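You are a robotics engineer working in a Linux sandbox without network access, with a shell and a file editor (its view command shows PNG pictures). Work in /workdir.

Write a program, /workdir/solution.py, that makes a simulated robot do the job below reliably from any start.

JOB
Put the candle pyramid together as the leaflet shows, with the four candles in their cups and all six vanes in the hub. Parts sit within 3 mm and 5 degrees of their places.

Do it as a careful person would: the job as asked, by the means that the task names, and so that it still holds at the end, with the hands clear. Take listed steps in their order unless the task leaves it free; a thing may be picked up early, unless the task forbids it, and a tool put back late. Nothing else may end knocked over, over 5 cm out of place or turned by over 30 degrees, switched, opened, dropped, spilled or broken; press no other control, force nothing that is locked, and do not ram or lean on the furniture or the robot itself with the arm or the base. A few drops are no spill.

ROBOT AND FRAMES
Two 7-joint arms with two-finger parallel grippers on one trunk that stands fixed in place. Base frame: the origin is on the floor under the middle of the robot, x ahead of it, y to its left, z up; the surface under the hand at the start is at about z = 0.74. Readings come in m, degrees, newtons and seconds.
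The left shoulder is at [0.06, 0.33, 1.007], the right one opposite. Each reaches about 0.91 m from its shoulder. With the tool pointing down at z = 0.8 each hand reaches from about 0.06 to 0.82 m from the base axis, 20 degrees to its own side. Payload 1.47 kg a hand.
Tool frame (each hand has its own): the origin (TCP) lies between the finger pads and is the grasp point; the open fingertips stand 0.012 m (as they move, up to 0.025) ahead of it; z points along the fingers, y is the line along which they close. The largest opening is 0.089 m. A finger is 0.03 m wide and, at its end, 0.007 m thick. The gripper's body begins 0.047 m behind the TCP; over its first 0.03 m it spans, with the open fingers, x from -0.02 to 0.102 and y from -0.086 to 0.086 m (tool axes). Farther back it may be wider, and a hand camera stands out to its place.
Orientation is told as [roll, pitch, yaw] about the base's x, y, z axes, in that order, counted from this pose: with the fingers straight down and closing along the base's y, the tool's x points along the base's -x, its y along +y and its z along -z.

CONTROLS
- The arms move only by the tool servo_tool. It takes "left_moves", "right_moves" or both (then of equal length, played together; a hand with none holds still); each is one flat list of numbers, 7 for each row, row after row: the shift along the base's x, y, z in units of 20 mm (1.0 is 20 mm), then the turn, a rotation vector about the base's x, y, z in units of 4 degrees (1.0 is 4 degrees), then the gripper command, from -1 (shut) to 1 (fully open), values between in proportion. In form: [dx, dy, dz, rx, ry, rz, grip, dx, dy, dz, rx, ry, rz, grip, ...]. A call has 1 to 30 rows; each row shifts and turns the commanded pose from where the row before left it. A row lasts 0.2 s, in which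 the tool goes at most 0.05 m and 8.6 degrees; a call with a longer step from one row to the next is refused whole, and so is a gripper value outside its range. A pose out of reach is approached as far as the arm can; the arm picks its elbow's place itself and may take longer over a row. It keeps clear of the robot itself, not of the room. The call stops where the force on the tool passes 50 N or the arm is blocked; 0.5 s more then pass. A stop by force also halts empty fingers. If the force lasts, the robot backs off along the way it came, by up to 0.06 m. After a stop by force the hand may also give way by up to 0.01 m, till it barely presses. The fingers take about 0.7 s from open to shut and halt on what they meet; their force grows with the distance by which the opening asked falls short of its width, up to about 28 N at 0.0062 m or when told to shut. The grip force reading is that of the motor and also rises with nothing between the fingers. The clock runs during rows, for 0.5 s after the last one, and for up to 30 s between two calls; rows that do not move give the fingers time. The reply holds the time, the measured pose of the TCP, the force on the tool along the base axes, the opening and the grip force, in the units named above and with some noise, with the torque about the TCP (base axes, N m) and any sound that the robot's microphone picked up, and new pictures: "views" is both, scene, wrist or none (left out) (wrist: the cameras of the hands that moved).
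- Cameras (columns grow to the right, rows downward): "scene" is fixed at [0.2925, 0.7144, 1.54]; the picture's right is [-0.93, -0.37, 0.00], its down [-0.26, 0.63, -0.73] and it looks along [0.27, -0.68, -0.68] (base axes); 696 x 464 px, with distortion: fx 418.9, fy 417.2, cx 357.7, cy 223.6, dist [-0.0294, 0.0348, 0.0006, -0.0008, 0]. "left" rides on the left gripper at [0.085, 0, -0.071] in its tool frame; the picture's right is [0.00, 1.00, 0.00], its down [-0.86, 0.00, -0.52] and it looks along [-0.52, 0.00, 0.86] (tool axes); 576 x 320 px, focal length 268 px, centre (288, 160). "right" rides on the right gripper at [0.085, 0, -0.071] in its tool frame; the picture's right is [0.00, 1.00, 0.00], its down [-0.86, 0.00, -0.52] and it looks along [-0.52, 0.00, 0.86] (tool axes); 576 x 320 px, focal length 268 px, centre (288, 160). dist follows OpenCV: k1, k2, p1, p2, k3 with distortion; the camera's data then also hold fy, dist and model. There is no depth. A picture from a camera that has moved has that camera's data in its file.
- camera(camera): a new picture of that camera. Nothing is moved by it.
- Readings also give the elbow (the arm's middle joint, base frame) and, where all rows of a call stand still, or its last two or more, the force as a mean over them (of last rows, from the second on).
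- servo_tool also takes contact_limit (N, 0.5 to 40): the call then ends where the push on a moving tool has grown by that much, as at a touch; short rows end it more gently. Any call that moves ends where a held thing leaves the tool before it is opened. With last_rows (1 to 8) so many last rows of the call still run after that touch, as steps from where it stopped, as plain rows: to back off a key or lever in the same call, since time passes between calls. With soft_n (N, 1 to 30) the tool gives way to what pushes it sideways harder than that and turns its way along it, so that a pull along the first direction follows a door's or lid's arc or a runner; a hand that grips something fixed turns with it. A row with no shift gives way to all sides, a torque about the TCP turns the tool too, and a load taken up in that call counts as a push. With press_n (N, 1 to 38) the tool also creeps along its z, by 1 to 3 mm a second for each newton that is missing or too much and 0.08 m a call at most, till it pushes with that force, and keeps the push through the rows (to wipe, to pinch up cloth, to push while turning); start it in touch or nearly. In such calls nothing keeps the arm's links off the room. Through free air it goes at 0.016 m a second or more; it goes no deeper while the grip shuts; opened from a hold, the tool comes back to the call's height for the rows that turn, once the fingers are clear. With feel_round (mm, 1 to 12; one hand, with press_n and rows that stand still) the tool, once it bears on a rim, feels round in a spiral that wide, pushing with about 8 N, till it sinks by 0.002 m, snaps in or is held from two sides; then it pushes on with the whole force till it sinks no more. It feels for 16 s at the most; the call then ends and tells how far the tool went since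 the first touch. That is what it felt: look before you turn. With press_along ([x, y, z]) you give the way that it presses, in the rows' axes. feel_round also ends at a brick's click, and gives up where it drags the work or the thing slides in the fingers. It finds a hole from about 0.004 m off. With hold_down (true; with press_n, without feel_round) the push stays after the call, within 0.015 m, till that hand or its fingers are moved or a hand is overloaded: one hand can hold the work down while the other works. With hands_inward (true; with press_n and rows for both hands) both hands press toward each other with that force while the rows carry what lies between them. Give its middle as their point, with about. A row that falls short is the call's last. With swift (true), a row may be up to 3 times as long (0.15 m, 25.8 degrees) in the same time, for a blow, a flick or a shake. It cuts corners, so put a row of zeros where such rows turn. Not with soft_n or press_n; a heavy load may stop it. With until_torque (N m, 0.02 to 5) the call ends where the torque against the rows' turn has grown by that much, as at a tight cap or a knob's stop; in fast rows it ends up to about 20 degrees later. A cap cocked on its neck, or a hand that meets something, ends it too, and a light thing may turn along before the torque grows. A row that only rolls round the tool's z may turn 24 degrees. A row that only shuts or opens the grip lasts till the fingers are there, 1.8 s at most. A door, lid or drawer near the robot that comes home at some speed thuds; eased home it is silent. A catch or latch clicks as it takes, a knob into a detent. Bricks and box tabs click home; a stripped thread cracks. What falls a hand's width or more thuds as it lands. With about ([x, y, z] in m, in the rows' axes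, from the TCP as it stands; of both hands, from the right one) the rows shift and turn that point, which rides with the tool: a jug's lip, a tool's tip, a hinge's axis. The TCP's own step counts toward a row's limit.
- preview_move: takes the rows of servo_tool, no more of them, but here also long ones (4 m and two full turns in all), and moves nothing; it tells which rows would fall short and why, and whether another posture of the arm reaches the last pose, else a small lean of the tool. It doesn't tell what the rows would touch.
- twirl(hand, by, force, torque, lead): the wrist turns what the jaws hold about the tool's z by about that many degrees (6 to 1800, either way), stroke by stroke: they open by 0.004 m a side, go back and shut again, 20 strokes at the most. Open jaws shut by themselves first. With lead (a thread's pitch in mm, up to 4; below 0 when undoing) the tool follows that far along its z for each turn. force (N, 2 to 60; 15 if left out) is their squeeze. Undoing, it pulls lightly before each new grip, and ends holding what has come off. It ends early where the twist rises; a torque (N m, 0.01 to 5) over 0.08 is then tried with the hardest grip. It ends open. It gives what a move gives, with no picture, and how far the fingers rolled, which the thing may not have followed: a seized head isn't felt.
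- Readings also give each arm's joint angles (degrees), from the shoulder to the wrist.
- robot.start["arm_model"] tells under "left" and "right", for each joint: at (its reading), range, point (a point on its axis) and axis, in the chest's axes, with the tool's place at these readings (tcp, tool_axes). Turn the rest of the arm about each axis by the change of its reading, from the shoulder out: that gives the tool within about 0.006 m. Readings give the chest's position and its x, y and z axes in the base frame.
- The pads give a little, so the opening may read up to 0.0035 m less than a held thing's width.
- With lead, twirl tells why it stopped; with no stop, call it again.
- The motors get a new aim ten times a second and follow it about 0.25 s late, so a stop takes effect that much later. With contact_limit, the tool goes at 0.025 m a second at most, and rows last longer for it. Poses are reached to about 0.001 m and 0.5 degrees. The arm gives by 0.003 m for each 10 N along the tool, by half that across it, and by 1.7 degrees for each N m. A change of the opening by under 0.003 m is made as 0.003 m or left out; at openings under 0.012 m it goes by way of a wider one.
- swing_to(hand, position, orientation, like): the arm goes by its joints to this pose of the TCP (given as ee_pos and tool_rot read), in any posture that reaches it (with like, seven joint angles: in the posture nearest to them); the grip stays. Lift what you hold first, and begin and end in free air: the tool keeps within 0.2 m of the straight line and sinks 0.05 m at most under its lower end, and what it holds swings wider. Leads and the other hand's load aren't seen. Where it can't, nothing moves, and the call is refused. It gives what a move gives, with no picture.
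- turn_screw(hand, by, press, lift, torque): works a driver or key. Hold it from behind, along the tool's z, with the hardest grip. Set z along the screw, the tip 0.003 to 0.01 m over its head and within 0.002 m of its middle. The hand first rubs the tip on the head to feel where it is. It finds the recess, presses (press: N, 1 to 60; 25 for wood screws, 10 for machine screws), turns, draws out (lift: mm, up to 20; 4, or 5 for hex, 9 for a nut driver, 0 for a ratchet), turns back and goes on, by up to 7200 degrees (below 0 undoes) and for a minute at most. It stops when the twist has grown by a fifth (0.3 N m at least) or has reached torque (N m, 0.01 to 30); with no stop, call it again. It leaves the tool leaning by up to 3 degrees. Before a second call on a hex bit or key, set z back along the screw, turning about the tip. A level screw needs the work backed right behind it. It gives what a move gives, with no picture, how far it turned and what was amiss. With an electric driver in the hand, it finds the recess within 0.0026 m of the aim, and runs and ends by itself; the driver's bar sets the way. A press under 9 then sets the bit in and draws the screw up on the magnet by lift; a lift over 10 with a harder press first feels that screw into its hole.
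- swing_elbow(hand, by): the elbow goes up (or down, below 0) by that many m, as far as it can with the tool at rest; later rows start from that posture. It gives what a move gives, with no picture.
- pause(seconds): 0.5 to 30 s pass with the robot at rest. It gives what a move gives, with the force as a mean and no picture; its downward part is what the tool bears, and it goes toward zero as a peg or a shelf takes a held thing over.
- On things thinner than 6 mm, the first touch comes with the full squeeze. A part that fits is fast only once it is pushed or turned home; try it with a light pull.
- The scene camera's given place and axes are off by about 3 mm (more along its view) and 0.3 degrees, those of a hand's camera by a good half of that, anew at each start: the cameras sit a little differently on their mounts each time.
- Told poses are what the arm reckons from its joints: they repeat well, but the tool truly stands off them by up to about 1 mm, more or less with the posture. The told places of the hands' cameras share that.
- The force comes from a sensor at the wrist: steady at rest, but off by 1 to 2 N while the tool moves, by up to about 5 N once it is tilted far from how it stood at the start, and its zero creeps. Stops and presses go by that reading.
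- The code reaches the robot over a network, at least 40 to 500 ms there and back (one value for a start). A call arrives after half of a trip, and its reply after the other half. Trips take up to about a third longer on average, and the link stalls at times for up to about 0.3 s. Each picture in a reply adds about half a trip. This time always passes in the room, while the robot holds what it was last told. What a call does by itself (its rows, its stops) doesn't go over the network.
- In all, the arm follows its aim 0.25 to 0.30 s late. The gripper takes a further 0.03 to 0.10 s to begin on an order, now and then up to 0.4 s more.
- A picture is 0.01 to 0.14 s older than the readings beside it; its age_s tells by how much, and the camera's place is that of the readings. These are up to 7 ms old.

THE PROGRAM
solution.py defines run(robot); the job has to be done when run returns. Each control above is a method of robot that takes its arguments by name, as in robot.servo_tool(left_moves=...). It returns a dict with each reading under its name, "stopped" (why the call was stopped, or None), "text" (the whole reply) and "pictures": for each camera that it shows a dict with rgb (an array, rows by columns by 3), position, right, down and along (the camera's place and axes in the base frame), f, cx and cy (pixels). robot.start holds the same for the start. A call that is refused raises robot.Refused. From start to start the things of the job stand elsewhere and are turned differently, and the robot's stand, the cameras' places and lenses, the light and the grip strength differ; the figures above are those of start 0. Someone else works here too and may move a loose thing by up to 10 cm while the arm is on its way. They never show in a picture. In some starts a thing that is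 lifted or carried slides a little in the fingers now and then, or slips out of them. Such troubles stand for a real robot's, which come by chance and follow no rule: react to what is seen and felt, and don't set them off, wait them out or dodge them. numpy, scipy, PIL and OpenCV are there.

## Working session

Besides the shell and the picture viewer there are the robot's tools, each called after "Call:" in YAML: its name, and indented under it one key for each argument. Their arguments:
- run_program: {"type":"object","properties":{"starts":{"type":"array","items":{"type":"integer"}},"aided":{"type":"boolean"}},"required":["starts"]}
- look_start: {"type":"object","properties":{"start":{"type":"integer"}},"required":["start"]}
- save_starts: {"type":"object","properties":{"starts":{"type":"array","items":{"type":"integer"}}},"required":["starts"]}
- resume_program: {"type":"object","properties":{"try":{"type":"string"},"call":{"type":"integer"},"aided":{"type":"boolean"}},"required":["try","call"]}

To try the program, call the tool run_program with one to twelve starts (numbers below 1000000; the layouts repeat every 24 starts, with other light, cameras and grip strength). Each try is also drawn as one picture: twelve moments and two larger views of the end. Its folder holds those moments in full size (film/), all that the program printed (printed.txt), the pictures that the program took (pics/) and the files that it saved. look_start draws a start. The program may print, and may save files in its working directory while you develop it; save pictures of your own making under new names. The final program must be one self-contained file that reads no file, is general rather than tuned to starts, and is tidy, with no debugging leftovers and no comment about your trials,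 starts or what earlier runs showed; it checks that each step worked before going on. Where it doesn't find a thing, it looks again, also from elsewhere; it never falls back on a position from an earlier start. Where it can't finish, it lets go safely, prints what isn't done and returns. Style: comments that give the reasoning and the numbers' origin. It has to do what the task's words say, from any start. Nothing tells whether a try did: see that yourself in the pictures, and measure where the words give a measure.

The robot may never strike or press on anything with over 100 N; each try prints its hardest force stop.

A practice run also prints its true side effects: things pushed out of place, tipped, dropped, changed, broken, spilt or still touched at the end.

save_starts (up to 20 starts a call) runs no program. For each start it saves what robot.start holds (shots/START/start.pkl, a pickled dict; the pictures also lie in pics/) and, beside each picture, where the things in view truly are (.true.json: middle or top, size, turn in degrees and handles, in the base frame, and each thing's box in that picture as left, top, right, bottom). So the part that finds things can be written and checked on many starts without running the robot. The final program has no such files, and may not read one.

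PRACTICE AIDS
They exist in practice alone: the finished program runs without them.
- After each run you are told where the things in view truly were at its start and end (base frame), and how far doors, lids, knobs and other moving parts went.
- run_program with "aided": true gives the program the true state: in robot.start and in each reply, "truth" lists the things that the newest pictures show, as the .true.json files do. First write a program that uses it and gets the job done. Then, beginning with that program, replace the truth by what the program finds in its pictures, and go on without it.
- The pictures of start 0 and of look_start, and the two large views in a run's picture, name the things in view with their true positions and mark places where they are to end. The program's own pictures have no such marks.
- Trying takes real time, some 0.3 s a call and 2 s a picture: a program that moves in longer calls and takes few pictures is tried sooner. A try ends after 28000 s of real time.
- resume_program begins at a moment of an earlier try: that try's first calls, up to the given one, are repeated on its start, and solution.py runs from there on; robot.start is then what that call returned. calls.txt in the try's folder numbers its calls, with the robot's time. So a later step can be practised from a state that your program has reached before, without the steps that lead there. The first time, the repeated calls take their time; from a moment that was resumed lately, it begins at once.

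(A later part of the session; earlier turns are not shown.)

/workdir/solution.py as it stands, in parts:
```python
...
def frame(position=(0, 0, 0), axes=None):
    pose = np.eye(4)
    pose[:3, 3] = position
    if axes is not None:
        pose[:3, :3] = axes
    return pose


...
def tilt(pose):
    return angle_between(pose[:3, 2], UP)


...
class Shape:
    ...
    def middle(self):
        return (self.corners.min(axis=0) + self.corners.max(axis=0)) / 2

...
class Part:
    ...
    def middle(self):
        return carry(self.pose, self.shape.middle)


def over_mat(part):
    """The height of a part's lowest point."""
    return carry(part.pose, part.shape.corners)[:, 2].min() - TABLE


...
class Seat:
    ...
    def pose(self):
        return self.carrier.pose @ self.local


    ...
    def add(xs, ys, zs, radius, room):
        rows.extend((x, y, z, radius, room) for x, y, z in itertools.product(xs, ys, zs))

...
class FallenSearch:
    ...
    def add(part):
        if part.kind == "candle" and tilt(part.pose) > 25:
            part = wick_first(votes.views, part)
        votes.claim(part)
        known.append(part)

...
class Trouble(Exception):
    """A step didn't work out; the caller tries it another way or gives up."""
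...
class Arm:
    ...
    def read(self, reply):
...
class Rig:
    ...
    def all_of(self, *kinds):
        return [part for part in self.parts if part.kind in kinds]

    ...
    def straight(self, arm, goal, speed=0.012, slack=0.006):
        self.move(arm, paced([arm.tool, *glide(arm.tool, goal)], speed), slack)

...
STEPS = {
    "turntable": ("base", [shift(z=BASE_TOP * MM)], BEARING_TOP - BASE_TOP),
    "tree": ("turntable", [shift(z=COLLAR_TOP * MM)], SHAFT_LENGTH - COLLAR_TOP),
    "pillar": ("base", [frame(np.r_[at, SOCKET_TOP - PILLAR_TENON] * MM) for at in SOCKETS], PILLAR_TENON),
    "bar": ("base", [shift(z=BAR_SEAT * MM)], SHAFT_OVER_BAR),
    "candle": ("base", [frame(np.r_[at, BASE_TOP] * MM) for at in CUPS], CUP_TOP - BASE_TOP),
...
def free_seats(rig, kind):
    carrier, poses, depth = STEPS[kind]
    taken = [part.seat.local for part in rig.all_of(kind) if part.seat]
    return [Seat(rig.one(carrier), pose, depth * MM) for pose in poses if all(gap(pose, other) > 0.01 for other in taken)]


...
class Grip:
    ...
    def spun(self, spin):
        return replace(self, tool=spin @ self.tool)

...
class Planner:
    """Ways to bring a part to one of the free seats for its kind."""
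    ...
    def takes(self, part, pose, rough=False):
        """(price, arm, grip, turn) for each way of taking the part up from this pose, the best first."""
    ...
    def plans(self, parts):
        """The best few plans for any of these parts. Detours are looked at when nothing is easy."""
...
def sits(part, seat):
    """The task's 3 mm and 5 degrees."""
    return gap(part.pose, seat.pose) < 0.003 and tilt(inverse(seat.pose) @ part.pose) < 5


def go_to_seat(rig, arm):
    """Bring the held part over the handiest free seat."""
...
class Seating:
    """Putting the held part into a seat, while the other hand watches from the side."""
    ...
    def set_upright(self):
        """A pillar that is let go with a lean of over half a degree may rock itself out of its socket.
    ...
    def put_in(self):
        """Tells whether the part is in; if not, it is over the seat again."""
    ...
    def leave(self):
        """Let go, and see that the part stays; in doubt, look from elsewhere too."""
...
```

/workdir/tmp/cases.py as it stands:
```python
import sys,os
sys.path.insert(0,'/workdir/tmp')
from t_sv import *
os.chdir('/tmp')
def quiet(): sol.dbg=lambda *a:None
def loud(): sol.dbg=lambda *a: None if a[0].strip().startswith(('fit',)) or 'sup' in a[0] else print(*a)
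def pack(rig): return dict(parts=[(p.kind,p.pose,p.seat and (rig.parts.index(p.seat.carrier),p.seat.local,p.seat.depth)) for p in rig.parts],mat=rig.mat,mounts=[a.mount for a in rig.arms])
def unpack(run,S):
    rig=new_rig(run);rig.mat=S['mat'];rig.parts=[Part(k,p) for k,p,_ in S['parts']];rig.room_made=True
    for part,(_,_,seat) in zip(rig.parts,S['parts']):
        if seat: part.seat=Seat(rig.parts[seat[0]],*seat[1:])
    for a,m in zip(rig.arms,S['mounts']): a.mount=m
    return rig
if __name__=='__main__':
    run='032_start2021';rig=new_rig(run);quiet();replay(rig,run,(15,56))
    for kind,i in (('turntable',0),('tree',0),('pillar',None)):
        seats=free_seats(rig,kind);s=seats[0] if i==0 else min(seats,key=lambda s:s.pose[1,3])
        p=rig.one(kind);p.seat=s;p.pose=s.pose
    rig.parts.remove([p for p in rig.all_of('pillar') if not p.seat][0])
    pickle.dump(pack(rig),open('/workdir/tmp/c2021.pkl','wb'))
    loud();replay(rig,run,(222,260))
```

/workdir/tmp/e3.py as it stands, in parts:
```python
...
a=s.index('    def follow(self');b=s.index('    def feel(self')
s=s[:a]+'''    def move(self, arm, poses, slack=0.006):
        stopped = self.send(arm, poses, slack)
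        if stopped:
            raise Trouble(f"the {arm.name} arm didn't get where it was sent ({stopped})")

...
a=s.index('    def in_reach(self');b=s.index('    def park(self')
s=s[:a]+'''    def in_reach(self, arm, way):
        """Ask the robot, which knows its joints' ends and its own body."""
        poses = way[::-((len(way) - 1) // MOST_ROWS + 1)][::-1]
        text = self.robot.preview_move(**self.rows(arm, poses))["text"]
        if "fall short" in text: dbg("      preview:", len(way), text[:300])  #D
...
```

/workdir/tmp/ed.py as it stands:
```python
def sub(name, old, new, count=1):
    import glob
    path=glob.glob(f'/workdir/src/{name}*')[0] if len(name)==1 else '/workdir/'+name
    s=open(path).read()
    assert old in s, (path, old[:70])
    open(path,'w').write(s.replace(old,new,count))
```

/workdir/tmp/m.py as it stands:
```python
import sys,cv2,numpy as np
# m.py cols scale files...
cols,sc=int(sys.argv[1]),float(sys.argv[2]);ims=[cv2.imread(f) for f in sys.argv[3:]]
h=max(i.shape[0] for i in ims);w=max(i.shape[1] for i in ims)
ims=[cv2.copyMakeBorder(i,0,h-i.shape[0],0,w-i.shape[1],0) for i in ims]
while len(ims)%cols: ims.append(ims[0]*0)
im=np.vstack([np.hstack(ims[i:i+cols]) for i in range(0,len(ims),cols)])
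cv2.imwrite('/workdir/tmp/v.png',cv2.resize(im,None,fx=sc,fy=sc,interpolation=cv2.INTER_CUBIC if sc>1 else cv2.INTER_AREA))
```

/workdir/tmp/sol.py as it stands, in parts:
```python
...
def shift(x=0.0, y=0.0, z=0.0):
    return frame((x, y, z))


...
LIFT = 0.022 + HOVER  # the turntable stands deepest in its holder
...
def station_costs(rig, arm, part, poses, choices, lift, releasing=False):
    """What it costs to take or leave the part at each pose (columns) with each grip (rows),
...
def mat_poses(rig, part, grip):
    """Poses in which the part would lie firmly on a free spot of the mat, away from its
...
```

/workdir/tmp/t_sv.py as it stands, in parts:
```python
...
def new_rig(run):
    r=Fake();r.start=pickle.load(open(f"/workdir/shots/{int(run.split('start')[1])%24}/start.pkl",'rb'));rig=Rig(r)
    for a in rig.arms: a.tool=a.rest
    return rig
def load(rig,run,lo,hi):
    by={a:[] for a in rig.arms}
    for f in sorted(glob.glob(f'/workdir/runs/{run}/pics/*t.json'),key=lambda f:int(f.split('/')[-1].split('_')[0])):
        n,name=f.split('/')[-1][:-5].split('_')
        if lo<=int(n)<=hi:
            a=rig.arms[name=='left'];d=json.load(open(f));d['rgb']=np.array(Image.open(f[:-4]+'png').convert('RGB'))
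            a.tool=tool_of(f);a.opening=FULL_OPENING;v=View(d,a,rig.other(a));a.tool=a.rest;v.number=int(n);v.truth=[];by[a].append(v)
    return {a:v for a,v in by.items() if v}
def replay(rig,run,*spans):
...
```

```bash
cd /workdir && python3 build.py && cp tmp/final_043.py solution.py && cat > tmp/t_26.py <<'EOF'
from cases import *
run='043_start4026';rig=new_rig(run);quiet();replay(rig,run,(15,56))
for kind in STEPS:
    for p in rig.all_of(kind)[:5]:
        s=free_seats(rig,kind)[0];p.seat=s;p.pose=s.pose
rig.parts=[p for p in rig.parts if p.kind!='vane' or p.seat]
S=pack(rig)
for sp in ((913,950),(956,993),(1000,1038)):
    rig=unpack(run,S);log=[];sol.dbg=lambda *a: log.append(' '.join(map(str,a)))
    replay(rig,run,sp)
    print('\n'.join(l for l in log if any(k in l for k in('found','FALLEN','GONE'))))
    loose=[p for p in rig.all_of('vane') if not p.seat]
    for p in loose:
        print(p.middle.round(3),'tilt',tilt(p.pose),'over',over_mat(p))
        pl=Planner(rig,p,free_seats(rig,'vane'))
        t=pl.takes(p,p.pose);r=pl.takes(p,p.pose,True)
        print('takes',len(t),[round(x[0],1) for x in t[:3]],'rough',len(r),[round(x[0],1) for x in r[:3]], 'placing',{a.name:round(min(v.values()),1) for a,v in pl.placing.items()})
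        print([(round(x.price,1),x.stop is not None) for x in pl.plans([p])])
    pickle.dump(pack(rig),open('/workdir/tmp/c4026_%d.pkl'%sp[0],'wb'))
EOF
cd tmp && time python3 t_26.py
```

```text
   found rest 1.80 edges 0.91 [ 0.732 -0.213  0.755]
   found vane 1.47 edges 0.79 [0.659 0.447 0.757]
[0.659 0.447 0.758] tilt 28.147773877254334 over 0.0
takes 0 [] rough 184 [np.float64(3.3), np.float64(3.5), np.float64(3.5)] placing {'right': np.float64(1.2), 'left': np.float64(1.0)}
[]
   found rest 1.79 edges 0.90 [ 0.732 -0.213  0.755]
   found vane 1.47 edges 0.79 [0.659 0.447 0.756]
[0.659 0.447 0.758] tilt 27.80700985080052 over 0.0
takes 1 [np.float64(3.7)] rough 192 [np.float64(3.3), np.float64(3.5), np.float64(3.5)] placing {'right': np.float64(1.2), 'left': np.float64(1.0)}
[(np.float64(4.7), False)]
   found rest 1.78 edges 0.89 [ 0.732 -0.213  0.755]
   found vane 1.47 edges 0.79 [0.659 0.447 0.757]
[0.659 0.447 0.758] tilt 28.571251456372167 over 0.0
takes 0 [] rough 183 [np.float64(3.4), np.float64(3.6), np.float64(3.6)] placing {'right': np.float64(1.2), 'left': np.float64(1.0)}
[(np.float64(10.2), True)]
real	0m48.714s
user	0m53.787s
sys	0m0.220s
```

```bash
cd /workdir && cat > tmp/t_26b.py <<'EOF'
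from cases import *
run='043_start4026';quiet()
for n in (913,1000):
    rig=unpack(run,pickle.load(open('/workdir/tmp/c4026_%d.pkl'%n,'rb')))
    p=[p for p in rig.all_of('vane') if not p.seat][0]
    pl=Planner(rig,p,free_seats(rig,'vane'));r=pl.takes(p,p.pose,True)
    for price,arm,grip,spin in r[:120:6]:
        t=time.process_time()
        poses=mat_poses(rig,p,grip);t1=time.process_time()
        put=station_costs(rig,arm,p,shift(z=0.002)@poses,[grip],LIFT)[0]
        print('%.1f'%price,arm.name,fmt(grip.tool),round(grip.width*1000),len(poses),np.isfinite(put).sum(),'%.2f %.2f'%(t1-t,time.process_time()-t1))
EOF
cd tmp && time python3 t_26b.py; grep -n "FIRM\|^FLAT" -A3 ../src/b_parts.py | head -40
```

```text
3.3 left [1.5, -1.4, 30.6, -5.9, -130.4, -6.7] 15 1570 0 0.41 0.12
4.1 left [-3.7, -0.8, 31.9, -2.1, -127.7, -4.4] 15 1570 0 0.43 0.12
4.2 left [-5.3, -0.2, 32.3, -167.3, 15.1, 50.3] 15 1570 0 0.43 0.20
4.4 left [7.3, -0.3, 32.9, 2.4, -126.5, -0.9] 15 1570 0 0.40 0.07
4.5 left [26.4, -5.3, 26.1, 18.6, -133.5, -19.2] 24 1570 0 0.44 0.11
4.6 left [6.0, -5.1, 30.1, -2.9, -135.5, -19.3] 18 1570 64 0.43 0.27
4.7 left [33.9, -7.5, 23.9, 11.0, -137.7, -40.5] 27 1570 68 0.38 0.32
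4.8 left [21.8, -4.9, 23.8, 16.8, -152.0, -22.4] 24 1570 93 0.37 0.29
4.9 left [18.6, -2.6, 27.0, -163.9, 4.0, 25.3] 21 1570 199 0.38 0.45
5.0 left [19.3, -2.7, 24.9, -1.0, -157.7, -21.8] 24 1570 116 0.38 0.32
5.1 left [19.2, -5.6, 25.3, -6.8, 172.9, 26.7] 24 1570 174 0.36 0.39
5.3 left [13.2, -5.0, 17.3, -2.4, 150.5, 37.0] 24 1570 224 0.36 0.53
5.4 left [37.1, -8.5, 21.1, -145.2, -24.2, 31.0] 30 1570 0 0.38 0.22
5.4 left [11.1, -3.1, 18.9, -155.2, 4.7, -34.6] 24 1570 162 0.36 0.40
5.5 left [30.9, -4.9, 23.2, 16.1, -129.8, -22.1] 27 1570 0 0.39 0.11
5.6 left [0.0, 0.4, 24.5, -12.9, -138.3, -2.5] 15 1570 0 0.42 0.12
5.8 left [18.9, -6.3, 21.6, -155.5, -5.6, -16.6] 24 1570 230 0.41 0.54
6.0 left [20.9, -8.6, 19.7, -143.2, -6.8, -35.0] 27 1570 185 0.40 0.52
6.0 left [-0.3, -1.8, 20.8, -169.3, 0.6, 26.8] 15 1570 0 0.38 0.15
6.1 left [-8.3, 0.1, 23.0, -171.2, 14.0, 27.0] 15 1570 190 0.42 0.48
3.4 left [1.6, -1.4, 30.6, -5.9, -130.2, -6.7] 15 1570 0 0.40 0.12
4.1 left [12.1, -6.8, 22.6, -154.4, -7.4, -15.6] 24 1570 239 0.43 0.58
4.3 left [8.1, -5.2, 23.5, -158.2, -0.3, -9.1] 21 1570 217 0.39 0.51
4.5 left [27.8, -9.0, 23.5, 19.4, -172.1, -43.2] 27 1570 166 0.39 0.46
4.6 left [27.6, -7.8, 25.4, -152.4, -8.3, 12.9] 27 1570 206 0.41 0.56
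4.6 left [6.1, -5.0, 30.1, -3.0, -135.2, -19.2] 18 1570 60 0.40 0.27
4.7 left [-7.0, -6.1, 31.4, -2.5, -144.5, -26.5] 18 1570 97 0.38 0.33
4.8 left [21.8, -5.0, 23.7, 16.8, -151.9, -22.6] 24 1570 93 0.39 0.29
5.0 left [0.8, -3.7, 25.7, -108.3, -115.2, -70.8] 45 1570 160 0.38 0.47
5.1 left [0.2, -2.8, 29.8, -161.7, 9.1, 52.8] 15 1570 0 0.39 0.20
5.1 left [23.9, -5.8, 26.0, -5.3, 172.4, 27.9] 27 1570 178 0.39 0.41
5.3 left [2.9, -0.2, 24.7, -11.6, -142.2, -2.4] 15 1570 0 0.39 0.13
5.4 left [23.7, -2.0, 23.0, -165.1, 1.3, 18.3] 24 1570 0 0.42 0.14
5.5 left [9.9, -4.0, 21.5, -161.6, -4.2, -1.6] 21 1570 215 0.42 0.51
5.6 left [15.3, -6.1, 15.8, -135.0, 7.3, -58.6] 27 1570 133 0.39 0.42
5.7 left [23.4, -1.0, 24.2, -8.4, -147.4, -19.6] 24 1570 0 0.36 0.12
5.8 left [37.8, -10.9, 25.3, 18.3, 150.0, 55.2] 30 1570 231 0.42 0.57
5.9 left [16.5, -3.4, 25.4, 4.3, -174.1, -18.5] 21 1570 140 0.36 0.35
6.0 left [-6.9, -1.5, 20.4, -168.1, -1.7, 37.5] 15 1570 0 0.35 0.14
6.2 left [24.2, -2.0, 24.1, 2.3, -151.9, -14.7] 24 1570 0 0.38 0.11
real	0m22.359s
user	0m32.689s
sys	0m0.208s
```

```bash
cd /workdir && P=runs/043_start4026/pics; awk '$2>300 && $2<480' runs/043_start4026/calls.txt | grep -v preview | awk '{printf "%s:%s:%s ", $1,$2,substr($4,1,3)}' | fold -w 220; ls $P | grep png | sort -V | awk -F_ '$1>=190 && $1<=310' | tr '\n' ' '
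```

```text
164:304.4:ser 166:306.6:ser 167:306.8:cam 168:307.0:cam 169:309.3:ser 170:309.4:cam 171:309.6:cam 172:314.5:ser 173:315.6:ser 174:316.7:ser 175:316.9:cam 176:317.1:cam 177:318.8:ser 178:318.9:cam 179:319.1:cam 180:320.8:
ser 181:323.7:ser 182:323.9:cam 183:324.1:cam 186:331.8:ser 188:334.1:ser 191:341.4:ser 193:343.9:ser 194:344.0:cam 195:345.6:pau 196:347.5:ser 197:350.6:ser 198:352.3:ser 199:354.8:ser 200:356.2:pau 202:362.6:ser 204:36
7.3:ser 205:367.4:cam 206:367.6:cam 207:369.9:ser 208:370.1:cam 209:370.3:cam 210:375.3:ser 211:376.4:ser 212:377.5:ser 213:378.6:ser 214:378.7:cam 215:378.9:cam 216:380.6:ser 217:383.5:ser 218:383.6:cam 219:383.9:cam 22
2:391.4:ser 224:393.5:ser 227:400.7:ser 228:400.9:cam 229:402.4:pau 230:404.3:ser 231:407.1:ser 232:409.4:ser 234:414.7:ser 235:416.4:ser 237:419.2:ser 238:419.4:cam 240:421.7:ser 241:421.9:cam 243:424.2:ser 244:424.3:ca
m 246:427.2:ser 247:427.4:cam 249:429.7:ser 250:429.8:cam 252:432.2:ser 253:432.3:cam 255:436.2:ser 256:437.9:ser 258:440.8:ser 259:440.9:cam 261:443.2:ser 262:443.4:cam 264:445.7:ser 265:445.9:cam 267:448.8:ser 268:448.
9:cam 270:451.3:ser 271:451.4:cam 273:453.8:ser 274:453.9:cam 276:457.8:ser 277:459.4:swi 279:467.9:ser 280:469.2:swi 281:469.4:cam 282:470.9:pau 283:472.8:ser 284:475.9:ser 285:477.6:ser 198_right.png 199_left.png 201_right.png 202_left.png 206_right.png 207_left.png 209_right.png 210_left.png 214_right.png 215_left.png 227_right.png 239_right.png 240_left.png 242_right.png 243_left.png 248_right.png 249_left.png 253_right.png 254_left.png 263_left.png 274_right.png 277_right.png 280_right.png 284_right.png 287_right.png 290_right.png 296_left.png 299_left.png 302_left.png 305_left.png 309_left.png 
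```

```bash
cd /workdir && P=runs/043_start4026/pics; ls $P | grep png | sort -V | awk -F_ '$1>=309 && $1<=330' | tr '\n' ' '; python3 tmp/m.py 3 0.8 $P/263_left.png $(ls $P/31[5-9]_left.png $P/32[0-2]_left.png 2>/dev/null | head -1) $P/1109_left.png $P/1128_right.png $P/1129_left.png $P/1186_right.png
```

```text
309_left.png 312_left.png 319_left.png 
```

View /workdir/tmp/v.png

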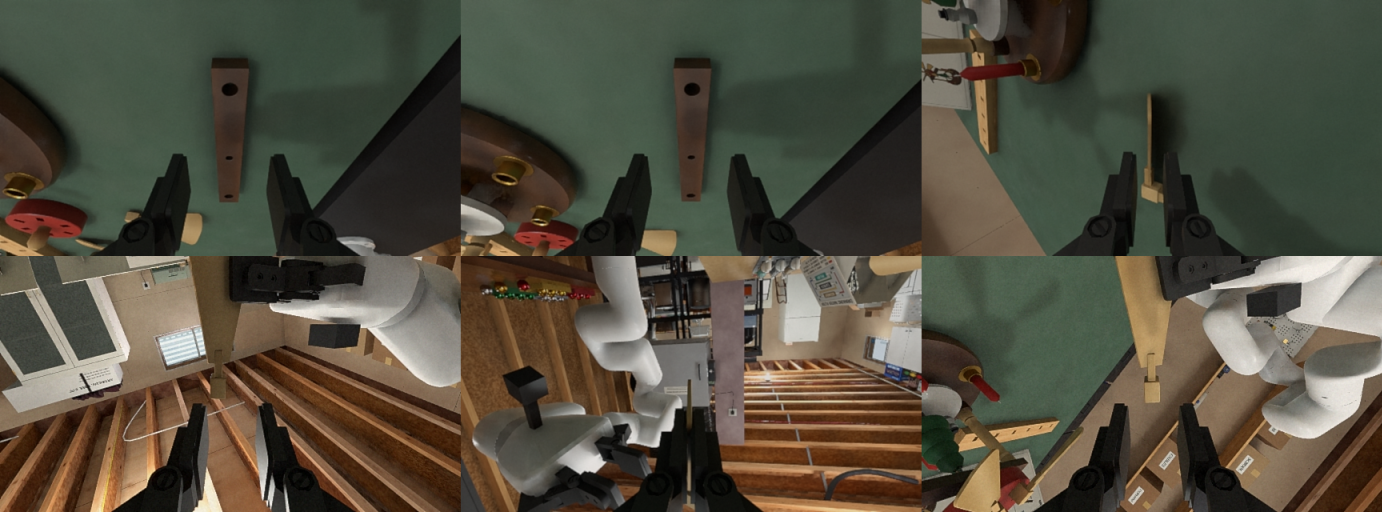

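```bash
cd /workdir && python3 - <<'EOF'
import sys;sys.path.insert(0,'tmp')
from ed import sub
sub('f','''        random, found = np.random.default_rng(len(self.rig.failures)), []
        for price, arm, grip, spin in takes[:18:6]:
            grip = grip.spun(spin)
            poses = mat_poses(self.rig, part, grip)
            putting = station_costs(self.rig, arm, part, shift(z=0.002) @ poses, [grip], LIFT)[0] + price + self.LAYING_DOWN
''','''        random, found = np.random.default_rng(len(self.rig.failures)), []
        for arm, grip, poses, putting in itertools.islice(self.stops(part, takes), 3):
''')
sub('f','''    def laid_down(self, part, takes, under):
''','''    def stops(self, part, takes):
        """(arm, grip, poses on the mat, their prices) for a sample of these takes.
        A grip that would have the hand under the part on every spot is left out."""
        for price, arm, grip, spin in takes[:150:min(6, 1 + len(takes) // 6)]:
            grip = grip.spun(spin)
            poses = mat_poses(self.rig, part, grip)
            putting = station_costs(self.rig, arm, part, shift(z=0.002) @ poses, [grip], LIFT)[0]
            if np.isfinite(putting).any():
                yield arm, grip, poses, putting + price + self.LAYING_DOWN

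    def laid_down(self, part, takes, under):
''')
sub('h','''        self.seat = seat = go_to_seat(rig, arm)
''','''        self.seat = seat = go_to_seat(rig, arm)
        self.entry = arm.tool
''')
sub('h','''            if sits(self.part, self.seat):
                self.rig.failures.pop()
''','''            if sits(self.part, self.seat):
                if self.part.kind == "pillar":
                    self.set_upright()
                self.rig.failures.pop()
''')
sub('h','''        if self.part.kind == "pillar":
            self.set_upright()
        if self.part.kind == "vane":
''','''        if self.part.kind == "vane":
''')
sub('h','''    def stays(self):
''','''    def retreat(self):
        """Go back along the seat's axis to the height that the hand came from, whatever has become
        of the part. Any other way out would drag the pyramid along."""
        axis = self.seat.pose[:3, 2]
        rise = max((self.entry - self.arm.tool)[:3, 3] @ axis, 0)
        self.rig.straight(self.arm, frame(axis * rise) @ self.arm.tool, 0.006)

    def stays(self):
''')
sub('h','''        if seating.put_in():
            return seating.leave()
''','''        try:
            is_in = seating.put_in()
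        except Trouble:
            seating.retreat()
            raise
        if is_in:
            return seating.leave()
''')
EOF
python3 build.py && cp tmp/final_043.py solution.py && cd tmp && python3 t_26.py | grep -v found; cat ../dev/chat.py | head -30
```

```text
[0.659 0.447 0.758] tilt 28.147773877254334 over 0.0
takes 0 [] rough 184 [np.float64(3.3), np.float64(3.5), np.float64(3.5)] placing {'right': np.float64(1.2), 'left': np.float64(1.0)}
[(np.float64(10.7), True)]
[0.659 0.447 0.758] tilt 27.80700985080052 over 0.0
takes 1 [np.float64(3.7)] rough 192 [np.float64(3.3), np.float64(3.5), np.float64(3.5)] placing {'right': np.float64(1.2), 'left': np.float64(1.0)}
[(np.float64(4.7), False)]
[0.659 0.447 0.758] tilt 28.571251456372167 over 0.0
takes 0 [] rough 183 [np.float64(3.4), np.float64(3.6), np.float64(3.6)] placing {'right': np.float64(1.2), 'left': np.float64(1.0)}
[(np.float64(10.2), True)]
import numpy as np, time, collections
def tr(r):
    t=r.get('truth'); t=(t['things'] if isinstance(t,dict) else t) or []
    b=[x for x in t if x['name']=='pyramid base'][0]
    p=min([x for x in t if x['name']=='pillar'],key=lambda x:np.linalg.norm(np.array(x['centre'])-b['centre']))
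    return b,p
def run(robot):
    r=robot.start
    G=lambda w: round(2*w/0.0888-1,5)
    g=G(0.036)
    rnd=np.random.default_rng(SEED)
    home=np.array(r['right_ee_pos']); res=collections.defaultdict(list); log=open('log.txt','w')
    def row(d=(0,0,0),rv=(0,0,0),grip=-1): return [*(np.array(d)/0.02),*(np.array(rv)/4),grip]
    def mv(rows,**k): return robot.servo_tool(right_moves=rows,**k)
    mv(row((0,0,-0.001))); r=mv(row(grip=G(0.022))*3)
    for k in range(N):
        b,p=tr(r)
        if p['centre'][2]<0.83 or p.get('tilt',0)>4: print('out',k);break
        goal=np.r_[np.array(p['centre'])[:2]+(0.0003,-0.0008),home[2]-0.0013]
        r=mv(row(goal-r['right_ee_pos'],grip=G(0.022))+row(grip=G(0.022))+row()*2)
        mode=MODES[k%len(MODES)]; dz,t,style=mode; a=rnd.uniform(0,6.28)
        rv=np.array([np.cos(a),np.sin(a),0])*t
        time.sleep(rnd.random()*0.2)
        r=mv(row((0,0,dz*0.001),rv)+row()*2,about=[0,0,-0.135]); b0,p0=tr(r); F=r['right_wrist_force']
        r=mv({'fast':row(grip=g)*2,'crack':row(grip=G(0.021))*3,'slow':sum([row(grip=G(w/1000))*2 for w in (14,17.5,21)],[])}[style]); b,p=tr(r)
        moved=int(round(1000*np.linalg.norm(np.subtract(b['centre'],b0['centre'])))); spin=int((p['yaw']-p0['yaw']+180)%360-180)
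        print(mode,round(np.degrees(a)),p0['centre'][2],p0['tilt'],F,'->',moved,spin,p['centre'][2],p['tilt'],file=log,flush=True)
        res[mode].append((moved,spin))
        if moved>0 or abs(spin)>10: mv(row()*3)
        r=mv(row((0,0,0),-rv,grip=G(0.022))+row(grip=G(0.022)),about=[0,0,-0.135])
```

```bash
cd /workdir && cat > dev/alarm.py <<'EOF'
_lower=Seating.lower;_done=set()
def _lower2(self,limit):
    _lower(self,limit)
    if self.part.kind not in _done:
        _done.add(self.part.kind)
        raise Trouble(f"FALSE ALARM {self.part.kind}")
Seating.lower=_lower2
EOF
python3 build.py dev/alarm.py && python3 -c "import ast;ast.parse(open('solution.py').read())"
```

```text
(no output)
```

Call:
run_program:
  starts: [5004,5013,5022]
  aided: true

```text
start 5004: the program ran to its end; ended at 2689 s after 1692 calls; force stops 0; side effects: none; picture: runs/044_start5004/film.png
truly, at the start (base frame, m): pyramid base middle [0.544, -0.011, 0.764], turned -93.0 degrees; turntable middle [0.672, -0.221, 0.854], turned -80.0 degrees; wooden fir tree middle [0.571, -0.343, 0.777], turned 92.0 degrees; pillar middle [0.676, -0.36, 0.825], turned -62.0 degrees; pillar middle [0.7, -0.404, 0.825], turned -62.0 degrees; bridge bar middle [0.379, 0.278, 0.747], turned 141.0 degrees; candle middle [0.448, -0.167, 0.781], turned -125.0 degrees; candle middle [0.486, -0.193, 0.781], turned -125.0 degrees; candle middle [0.422, -0.204, 0.781], turned -125.0 degrees; candle middle [0.46, -0.231, 0.781], turned -125.0 degrees; vane hub middle [0.567, 0.176, 0.765], turned -83.0 degrees; vane middle [0.848, 0.527, 0.753], turned 12.0 degrees; vane middle [0.525, 0.497, 0.753], turned 91.0 degrees; vane middle [0.578, 0.366, 0.753], turned 69.0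 degrees; vane middle [0.723, 0.269, 0.763], turned 0.0 degrees; vane middle [0.736, -0.085, 0.753], turned -120.0 degrees
truly, at the end (base frame, m): pyramid base middle [0.599, -0.005, 0.764], turned -94.0 degrees; turntable middle [0.599, -0.005, 0.872], turned -174.0 degrees; wooden fir tree middle [0.599, -0.005, 0.855], turned -162.0 degrees; pillar middle [0.605, 0.073, 0.844], turned -123.0 degrees; bridge bar middle [0.599, -0.004, 0.914], turned -94.0 degrees; candle middle [0.661, -0.061, 0.799], turned 94.0 degrees; candle middle [0.669, 0.041, 0.799], turned -114.0 degrees; vane hub middle [0.364, -0.456, 0.765], turned 67.0 degrees; vane middle [0.317, -0.392, 0.765], turned 127.0 degrees; vane middle [0.443, -0.447, 0.765], turned 7.0 degrees; vane middle [0.332, -0.528, 0.765], turned -113.0 degrees; vane middle [0.285, -0.464, 0.765], turned -173.0 degrees; vane middle [0.411, -0.519, 0.765], turned -53.0 degrees; vane middle [0.53, 0.322, 0.752], turned -176.0 degrees
Setback: the right hand met something on its way to the vane.
Setback: FALSE ALARM turntable.
Setback: FALSE ALARM tree.
Setback: the tree has slipped out of the right hand.
Setback: the tree has slipped out of the right hand.
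Setback: FALSE ALARM pillar.
Setback: FALSE ALARM bar.
Setback: FALSE ALARM candle.
Setback: FALSE ALARM hub.
Setback: FALSE ALARM vane.
Setback: the hub isn't where it was.
Setback: the hub isn't where it was.
Setback: the vane has rolled over where it was laid down.
Setback: the right hand met something on its way to the vane.
Setback: the vane has jammed in its holder.
Setback: the hub isn't where it was.
Setback: the vane has rolled over where it was laid down.
Setback: the hub isn't where it was.
Setback: the vane has slipped out of the left hand.
Setback: the vane isn't in the fingers as it should be.
Not done; still to be put in: 1 x vane.

start 5013: the program ran to its end; ended at 1999 s after 1030 calls; force stops 0; side effects: none; picture: runs/044_start5013/film.png
truly, at the start (base frame, m): pyramid base middle [0.617, -0.155, 0.764], turned -92.0 degrees; turntable middle [0.514, -0.593, 0.848], turned -146.0 degrees; wooden fir tree middle [0.398, -0.229, 0.777], turned -48.0 degrees; pillar middle [0.803, -0.472, 0.825], turned -111.0 degrees; pillar middle [0.785, -0.519, 0.825], turned -111.0 degrees; bridge bar middle [0.507, 0.001, 0.747], turned 7.0 degrees; candle middle [0.505, -0.423, 0.781], turned -96.0 degrees; candle middle [0.551, -0.428, 0.781], turned -96.0 degrees; candle middle [0.5, -0.469, 0.781], turned -96.0 degrees; candle middle [0.546, -0.474, 0.781], turned -96.0 degrees; vane hub middle [0.589, 0.221, 0.765], turned 3.0 degrees; vane middle [0.568, 0.35, 0.753], turned 11.0 degrees; vane middle [0.723, 0.223, 0.763], turned 0.0 degrees; vane middle [0.723, 0.171, 0.763], turned 0.0 degrees; vane middle [0.396, 0.176, 0.753], turned 113.0 degrees; vane middle [0.723, 0.067, 0.763], turned 0.0 degrees
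truly, at the end (base frame, m): pyramid base middle [0.617, -0.155, 0.764], turned -92.0 degrees; turntable middle [0.618, -0.155, 0.872], turned 36.0 degrees; wooden fir tree middle [0.617, -0.155, 0.855], turned -8.0 degrees; pillar middle [0.621, -0.077, 0.844], turned -107.0 degrees; pillar middle [0.615, -0.233, 0.844], turned -77.0 degrees; bridge bar middle [0.617, -0.155, 0.914], turned 88.0 degrees; candle middle [0.55, -0.203, 0.799], turned 134.0 degrees; candle middle [0.554, -0.101, 0.799], turned 33.0 degrees; candle middle [0.685, -0.106, 0.799], turned 124.0 degrees; candle middle [0.681, -0.208, 0.799], turned -144.0 degrees; vane hub middle [0.618, -0.156, 0.966], turned -63.0 degrees; vane middle [0.539, -0.151, 0.966], turned 177.0 degrees; vane middle [0.582, -0.085, 0.966], turned 117.0 degrees; vane middle [0.661, -0.09, 0.966], turned 57.0 degrees; vane middle [0.697, -0.16, 0.965], turned -3.0 degrees; vane middle [0.653, -0.226, 0.965], turned -63.0 degrees
Setback: the vane has rolled over where it was laid down.
Setback: FALSE ALARM turntable.
Setback: FALSE ALARM tree.
Setback: FALSE ALARM pillar.
Setback: FALSE ALARM bar.
Setback: FALSE ALARM candle.
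Setback: FALSE ALARM hub.
Setback: FALSE ALARM vane.
The candle pyramid is put together.

start 5022: the program ran to its end; ended at 1954 s after 1214 calls; force stops 0; side effects: none; picture: runs/044_start5022/film.png
truly, at the start (base frame, m): pyramid base middle [0.658, -0.006, 0.764], turned -83.0 degrees; turntable middle [0.742, -0.211, 0.854], turned -84.0 degrees; wooden fir tree middle [0.504, -0.198, 0.777], turned 73.0 degrees; pillar middle [0.797, -0.344, 0.825], turned -125.0 degrees; pillar middle [0.768, -0.385, 0.825], turned -125.0 degrees; bridge bar middle [0.42, 0.144, 0.747], turned 50.0 degrees; candle middle [0.472, -0.278, 0.781], turned -111.0 degrees; candle middle [0.515, -0.295, 0.781], turned -111.0 degrees; candle middle [0.455, -0.321, 0.781], turned -111.0 degrees; candle middle [0.498, -0.338, 0.781], turned -111.0 degrees; vane hub middle [0.612, 0.28, 0.765], turned -58.0 degrees; vane middle [0.541, 0.427, 0.754], turned -87.0 degrees; vane middle [0.773, 0.373, 0.763], turned 0.0 degrees; vane middle [0.756, 0.532, 0.753], turned 99.0 degrees; vane middle [0.773, 0.269, 0.763], turned 0.0 degrees; vane middle [0.773, 0.217, 0.763], turned 0.0 degrees
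truly, at the end (base frame, m): pyramid base middle [0.658, -0.006, 0.764], turned -83.0 degrees; turntable middle [0.657, -0.005, 0.872], turned -157.0 degrees; wooden fir tree middle [0.657, -0.006, 0.855], turned -14.0 degrees; pillar middle [0.668, -0.083, 0.844], turned -69.0 degrees; pillar middle [0.648, 0.072, 0.844], turned -174.0 degrees; bridge bar middle [0.658, -0.005, 0.914], turned 97.0 degrees; candle middle [0.716, 0.053, 0.799], turned -103.0 degrees; candle middle [0.599, -0.065, 0.799], turned 71.0 degrees; candle middle [0.73, -0.048, 0.799], turned 69.0 degrees; candle middle [0.587, 0.037, 0.799], turned 143.0 degrees; vane hub middle [0.657, -0.004, 0.966], turned -97.0 degrees; vane middle [0.647, -0.083, 0.966], turned -97.0 degrees; vane middle [0.594, 0.043, 0.965], turned 143.0 degrees; vane middle [0.667, 0.074, 0.965], turned 83.0 degrees; vane middle [0.72, -0.053, 0.966], turned -37.0 degrees; vane middle [0.73, 0.026, 0.966], turned 23.0 degrees
Setback: the vane has rolled over where it was laid down.
Setback: FALSE ALARM turntable.
Setback: the tree isn't where it was seen.
Setback: FALSE ALARM tree.
Setback: FALSE ALARM pillar.
Setback: FALSE ALARM bar.
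Setback: FALSE ALARM candle.
Setback: FALSE ALARM hub.
Setback: FALSE ALARM vane.
Setback: the vane has rolled over where it was laid down.
The candle pyramid is put together.
```

```bash
cd /workdir && cp tmp/final_043.py solution.py; R=runs/044_start5004; grep -n "CHECKPOINT\|TROUBLE\|^take\|GONE\|found\|FALLEN\|SEATED\|weight" $R/log.txt | awk -F: '$1>0' | cut -c1-150 | sed -n '/FALSE ALARM candle/,$p' | head -150
```

```text
979:TROUBLE FALSE ALARM candle
980:CHECKPOINT 15 seated 5 t 1018.8 cpu 93 rss 207
1047:   SEATED candle [-0.2, 0.2, -0.6, 0.5, -0.3, 0.0] 0.9149972
1048:CHECKPOINT 16 seated 6 t 1077.6 cpu 96 rss 207
1051:take candle right price 0.2 grip [2.3, -3.9, 67.2, -139.3, 80.4, 37.3] w 14  
1058:   weight candle 0.40 True
1081:   SEATED candle [-0.4, -0.1, 0.1, 0.0, 0.1, 0.0] 0.9153785
1082:CHECKPOINT 17 seated 7 t 1131.0 cpu 99 rss 207
1085:take candle right price 1.1 grip [3.2, 3.2, 67.2, 151.2, 62.6, -40.5] w 14  
1092:   weight candle 0.30 True
1116:   SEATED candle [-0.2, -0.7, -0.5, -0.9, 0.1, 0.0] 0.9208099
1117:CHECKPOINT 18 seated 8 t 1185.0 cpu 102 rss 207
1121:take candle left price 2.0 grip [3.2, 3.2, 67.2, 151.2, 62.6, -40.5] w 14  
1128:   weight candle 0.20 True
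1151:   SEATED candle [0.2, 0.6, -0.4, 0.8, 0.1, 0.0] 0.901819
1152:CHECKPOINT 19 seated 9 t 1241.4 cpu 104 rss 207
1155:take hub left price 0.7 grip [1.0, 1.7, 54.0, 148.4, 85.7, -19.5] w 20  
1162:   weight hub 0.60 False
1179:TROUBLE FALSE ALARM hub
1180:CHECKPOINT 20 seated 9 t 1293.0 cpu 106 rss 207
1241:   SEATED hub [0.6, 0.6, -0.4, 0.2, 0.3, 0.1] 0.86764145
1242:CHECKPOINT 21 seated 10 t 1360.0 cpu 109 rss 207
1246:take vane left price 1.6 grip [-4.2, 0.0, 31.0, 178.5, 0.0, 23.5] w 12  
1253:   weight vane 0.30 False
1275:TROUBLE FALSE ALARM vane
1276:CHECKPOINT 22 seated 10 t 1414.6 cpu 112 rss 207
1344:   SEATED vane [0.2, -0.4, 0.4, -0.5, -0.1, 0.2] 0.82810843
1345:CHECKPOINT 23 seated 11 t 1487.0 cpu 116 rss 207
1349:take vane left price 2.5 grip [-4.2, 0.0, 31.0, 178.5, 0.0, 23.5] w 12  
1356:   weight vane 0.00 True
1392:   SEATED vane [0.2, -0.3, 0.6, 0.2, 0.0, 0.1] 0.78813744
1393:CHECKPOINT 24 seated 12 t 1538.5 cpu 119 rss 207
1398:take vane right price 4.3 grip [84.4, -22.7, -0.2, 19.4, -87.8, -147.0] w 2 second 
1405:   weight vane 0.30 False
1459:   SEATED vane [0.4, -0.2, 0.5, -0.3, -0.1, 0.2] 0.7326606
1460:CHECKPOINT 25 seated 13 t 1630.9 cpu 125 rss 207
1463:take vane left price 4.8 grip [71.6, -22.7, -0.2, -61.3, 13.5, -8.1] w 2 second 
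1470:   weight vane -0.10 False
1525:   SEATED vane [0.3, -0.4, 0.3, -0.7, 0.2, 0.2] 0.80448747
1526:CHECKPOINT 26 seated 14 t 1709.0 cpu 130 rss 207
1531:take vane left price 4.9 grip [71.6, -22.7, -0.2, 19.4, 87.8, 147.0] w 2 second 
1538:   weight vane -0.20 False
1608:   SEATED vane [0.1, -0.1, 0.2, -0.3, 0.5, 0.2] 0.74792844
1609:CHECKPOINT 27 seated 15 t 1810.0 cpu 140 rss 207
1612:take vane left price 10.7 grip [-4.3, -25.9, -11.9, -68.0, 89.6, 63.3] w 15 second 
1619:   weight vane 0.30 False
1869:TROUBLE the hub isn't where it was
1870:CHECKPOINT 28 seated 15 t 1991.2 cpu 165 rss 207
1924:TROUBLE the hub isn't where it was
1925:CHECKPOINT 29 seated 15 t 2044.9 cpu 172 rss 207
1960:TROUBLE the vane has rolled over where it was laid down
1961:CHECKPOINT 30 seated 15 t 2091.0 cpu 175 rss 207
1993:   GONE vane [ 0.32  -0.4    0.749]
2010:   found vane 1.79 edges 0.91 [ 0.393 -0.383  0.765]
2013:take vane right price 2.3 grip [-2.2, 0.0, 31.0, 178.5, 0.0, 23.5] w 12  
2019:TROUBLE the right hand met something on its way to the vane
2020:CHECKPOINT 31 seated 15 t 2155.3 cpu 179 rss 207
2061:take vane right price 2.3 grip [-2.2, 0.0, 31.0, 0.0, 165.0, 0.0] w 12  
2068:   weight vane 1.50 True
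2072:TROUBLE the vane has jammed in its holder
2073:CHECKPOINT 32 seated 15 t 2232.3 cpu 182 rss 207
2114:take vane left price 3.9 grip [14.8, 0.0, 31.3, 0.0, -135.0, 0.0] w 12  
2121:   weight vane 0.40 True
2136:TROUBLE the hub isn't where it was
2137:CHECKPOINT 33 seated 15 t 2316.6 cpu 188 rss 207
2176:TROUBLE the vane has rolled over where it was laid down
2177:CHECKPOINT 34 seated 15 t 2376.3 cpu 191 rss 207
2212:   GONE vane [ 0.53  -0.318  0.748]
2233:   found vane 1.72 edges 0.76 [ 0.52  -0.327  0.753]
2235:take vane right price 5.0 grip [78.0, -20.0, 1.2, -61.7, 0.0, 0.0] w 2 second 
2242:   weight vane 0.20 False
2271:TROUBLE the hub isn't where it was
2272:CHECKPOINT 35 seated 15 t 2509.4 cpu 197 rss 207
2276:TROUBLE the vane has slipped out of the left hand
2277:CHECKPOINT 36 seated 15 t 2524.4 cpu 197 rss 207
2327:   found vane 1.77 edges 0.88 [0.287 0.386 0.74 ]
2330:take vane left price 10.6 grip [6.7, -4.6, 35.5, -167.0, 1.1, 17.2] w 15  stop
2337:   weight vane 0.20 False
2348:CHECKPOINT 37 seated 15 t 2614.6 cpu 207 rss 207
2351:take vane left price 2.1 grip [7.2, 0.0, 31.0, 0.0, -165.0, 0.0] w 12  
2358:   weight vane 0.50 False
2385:TROUBLE the vane isn't in the fingers as it should be
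```

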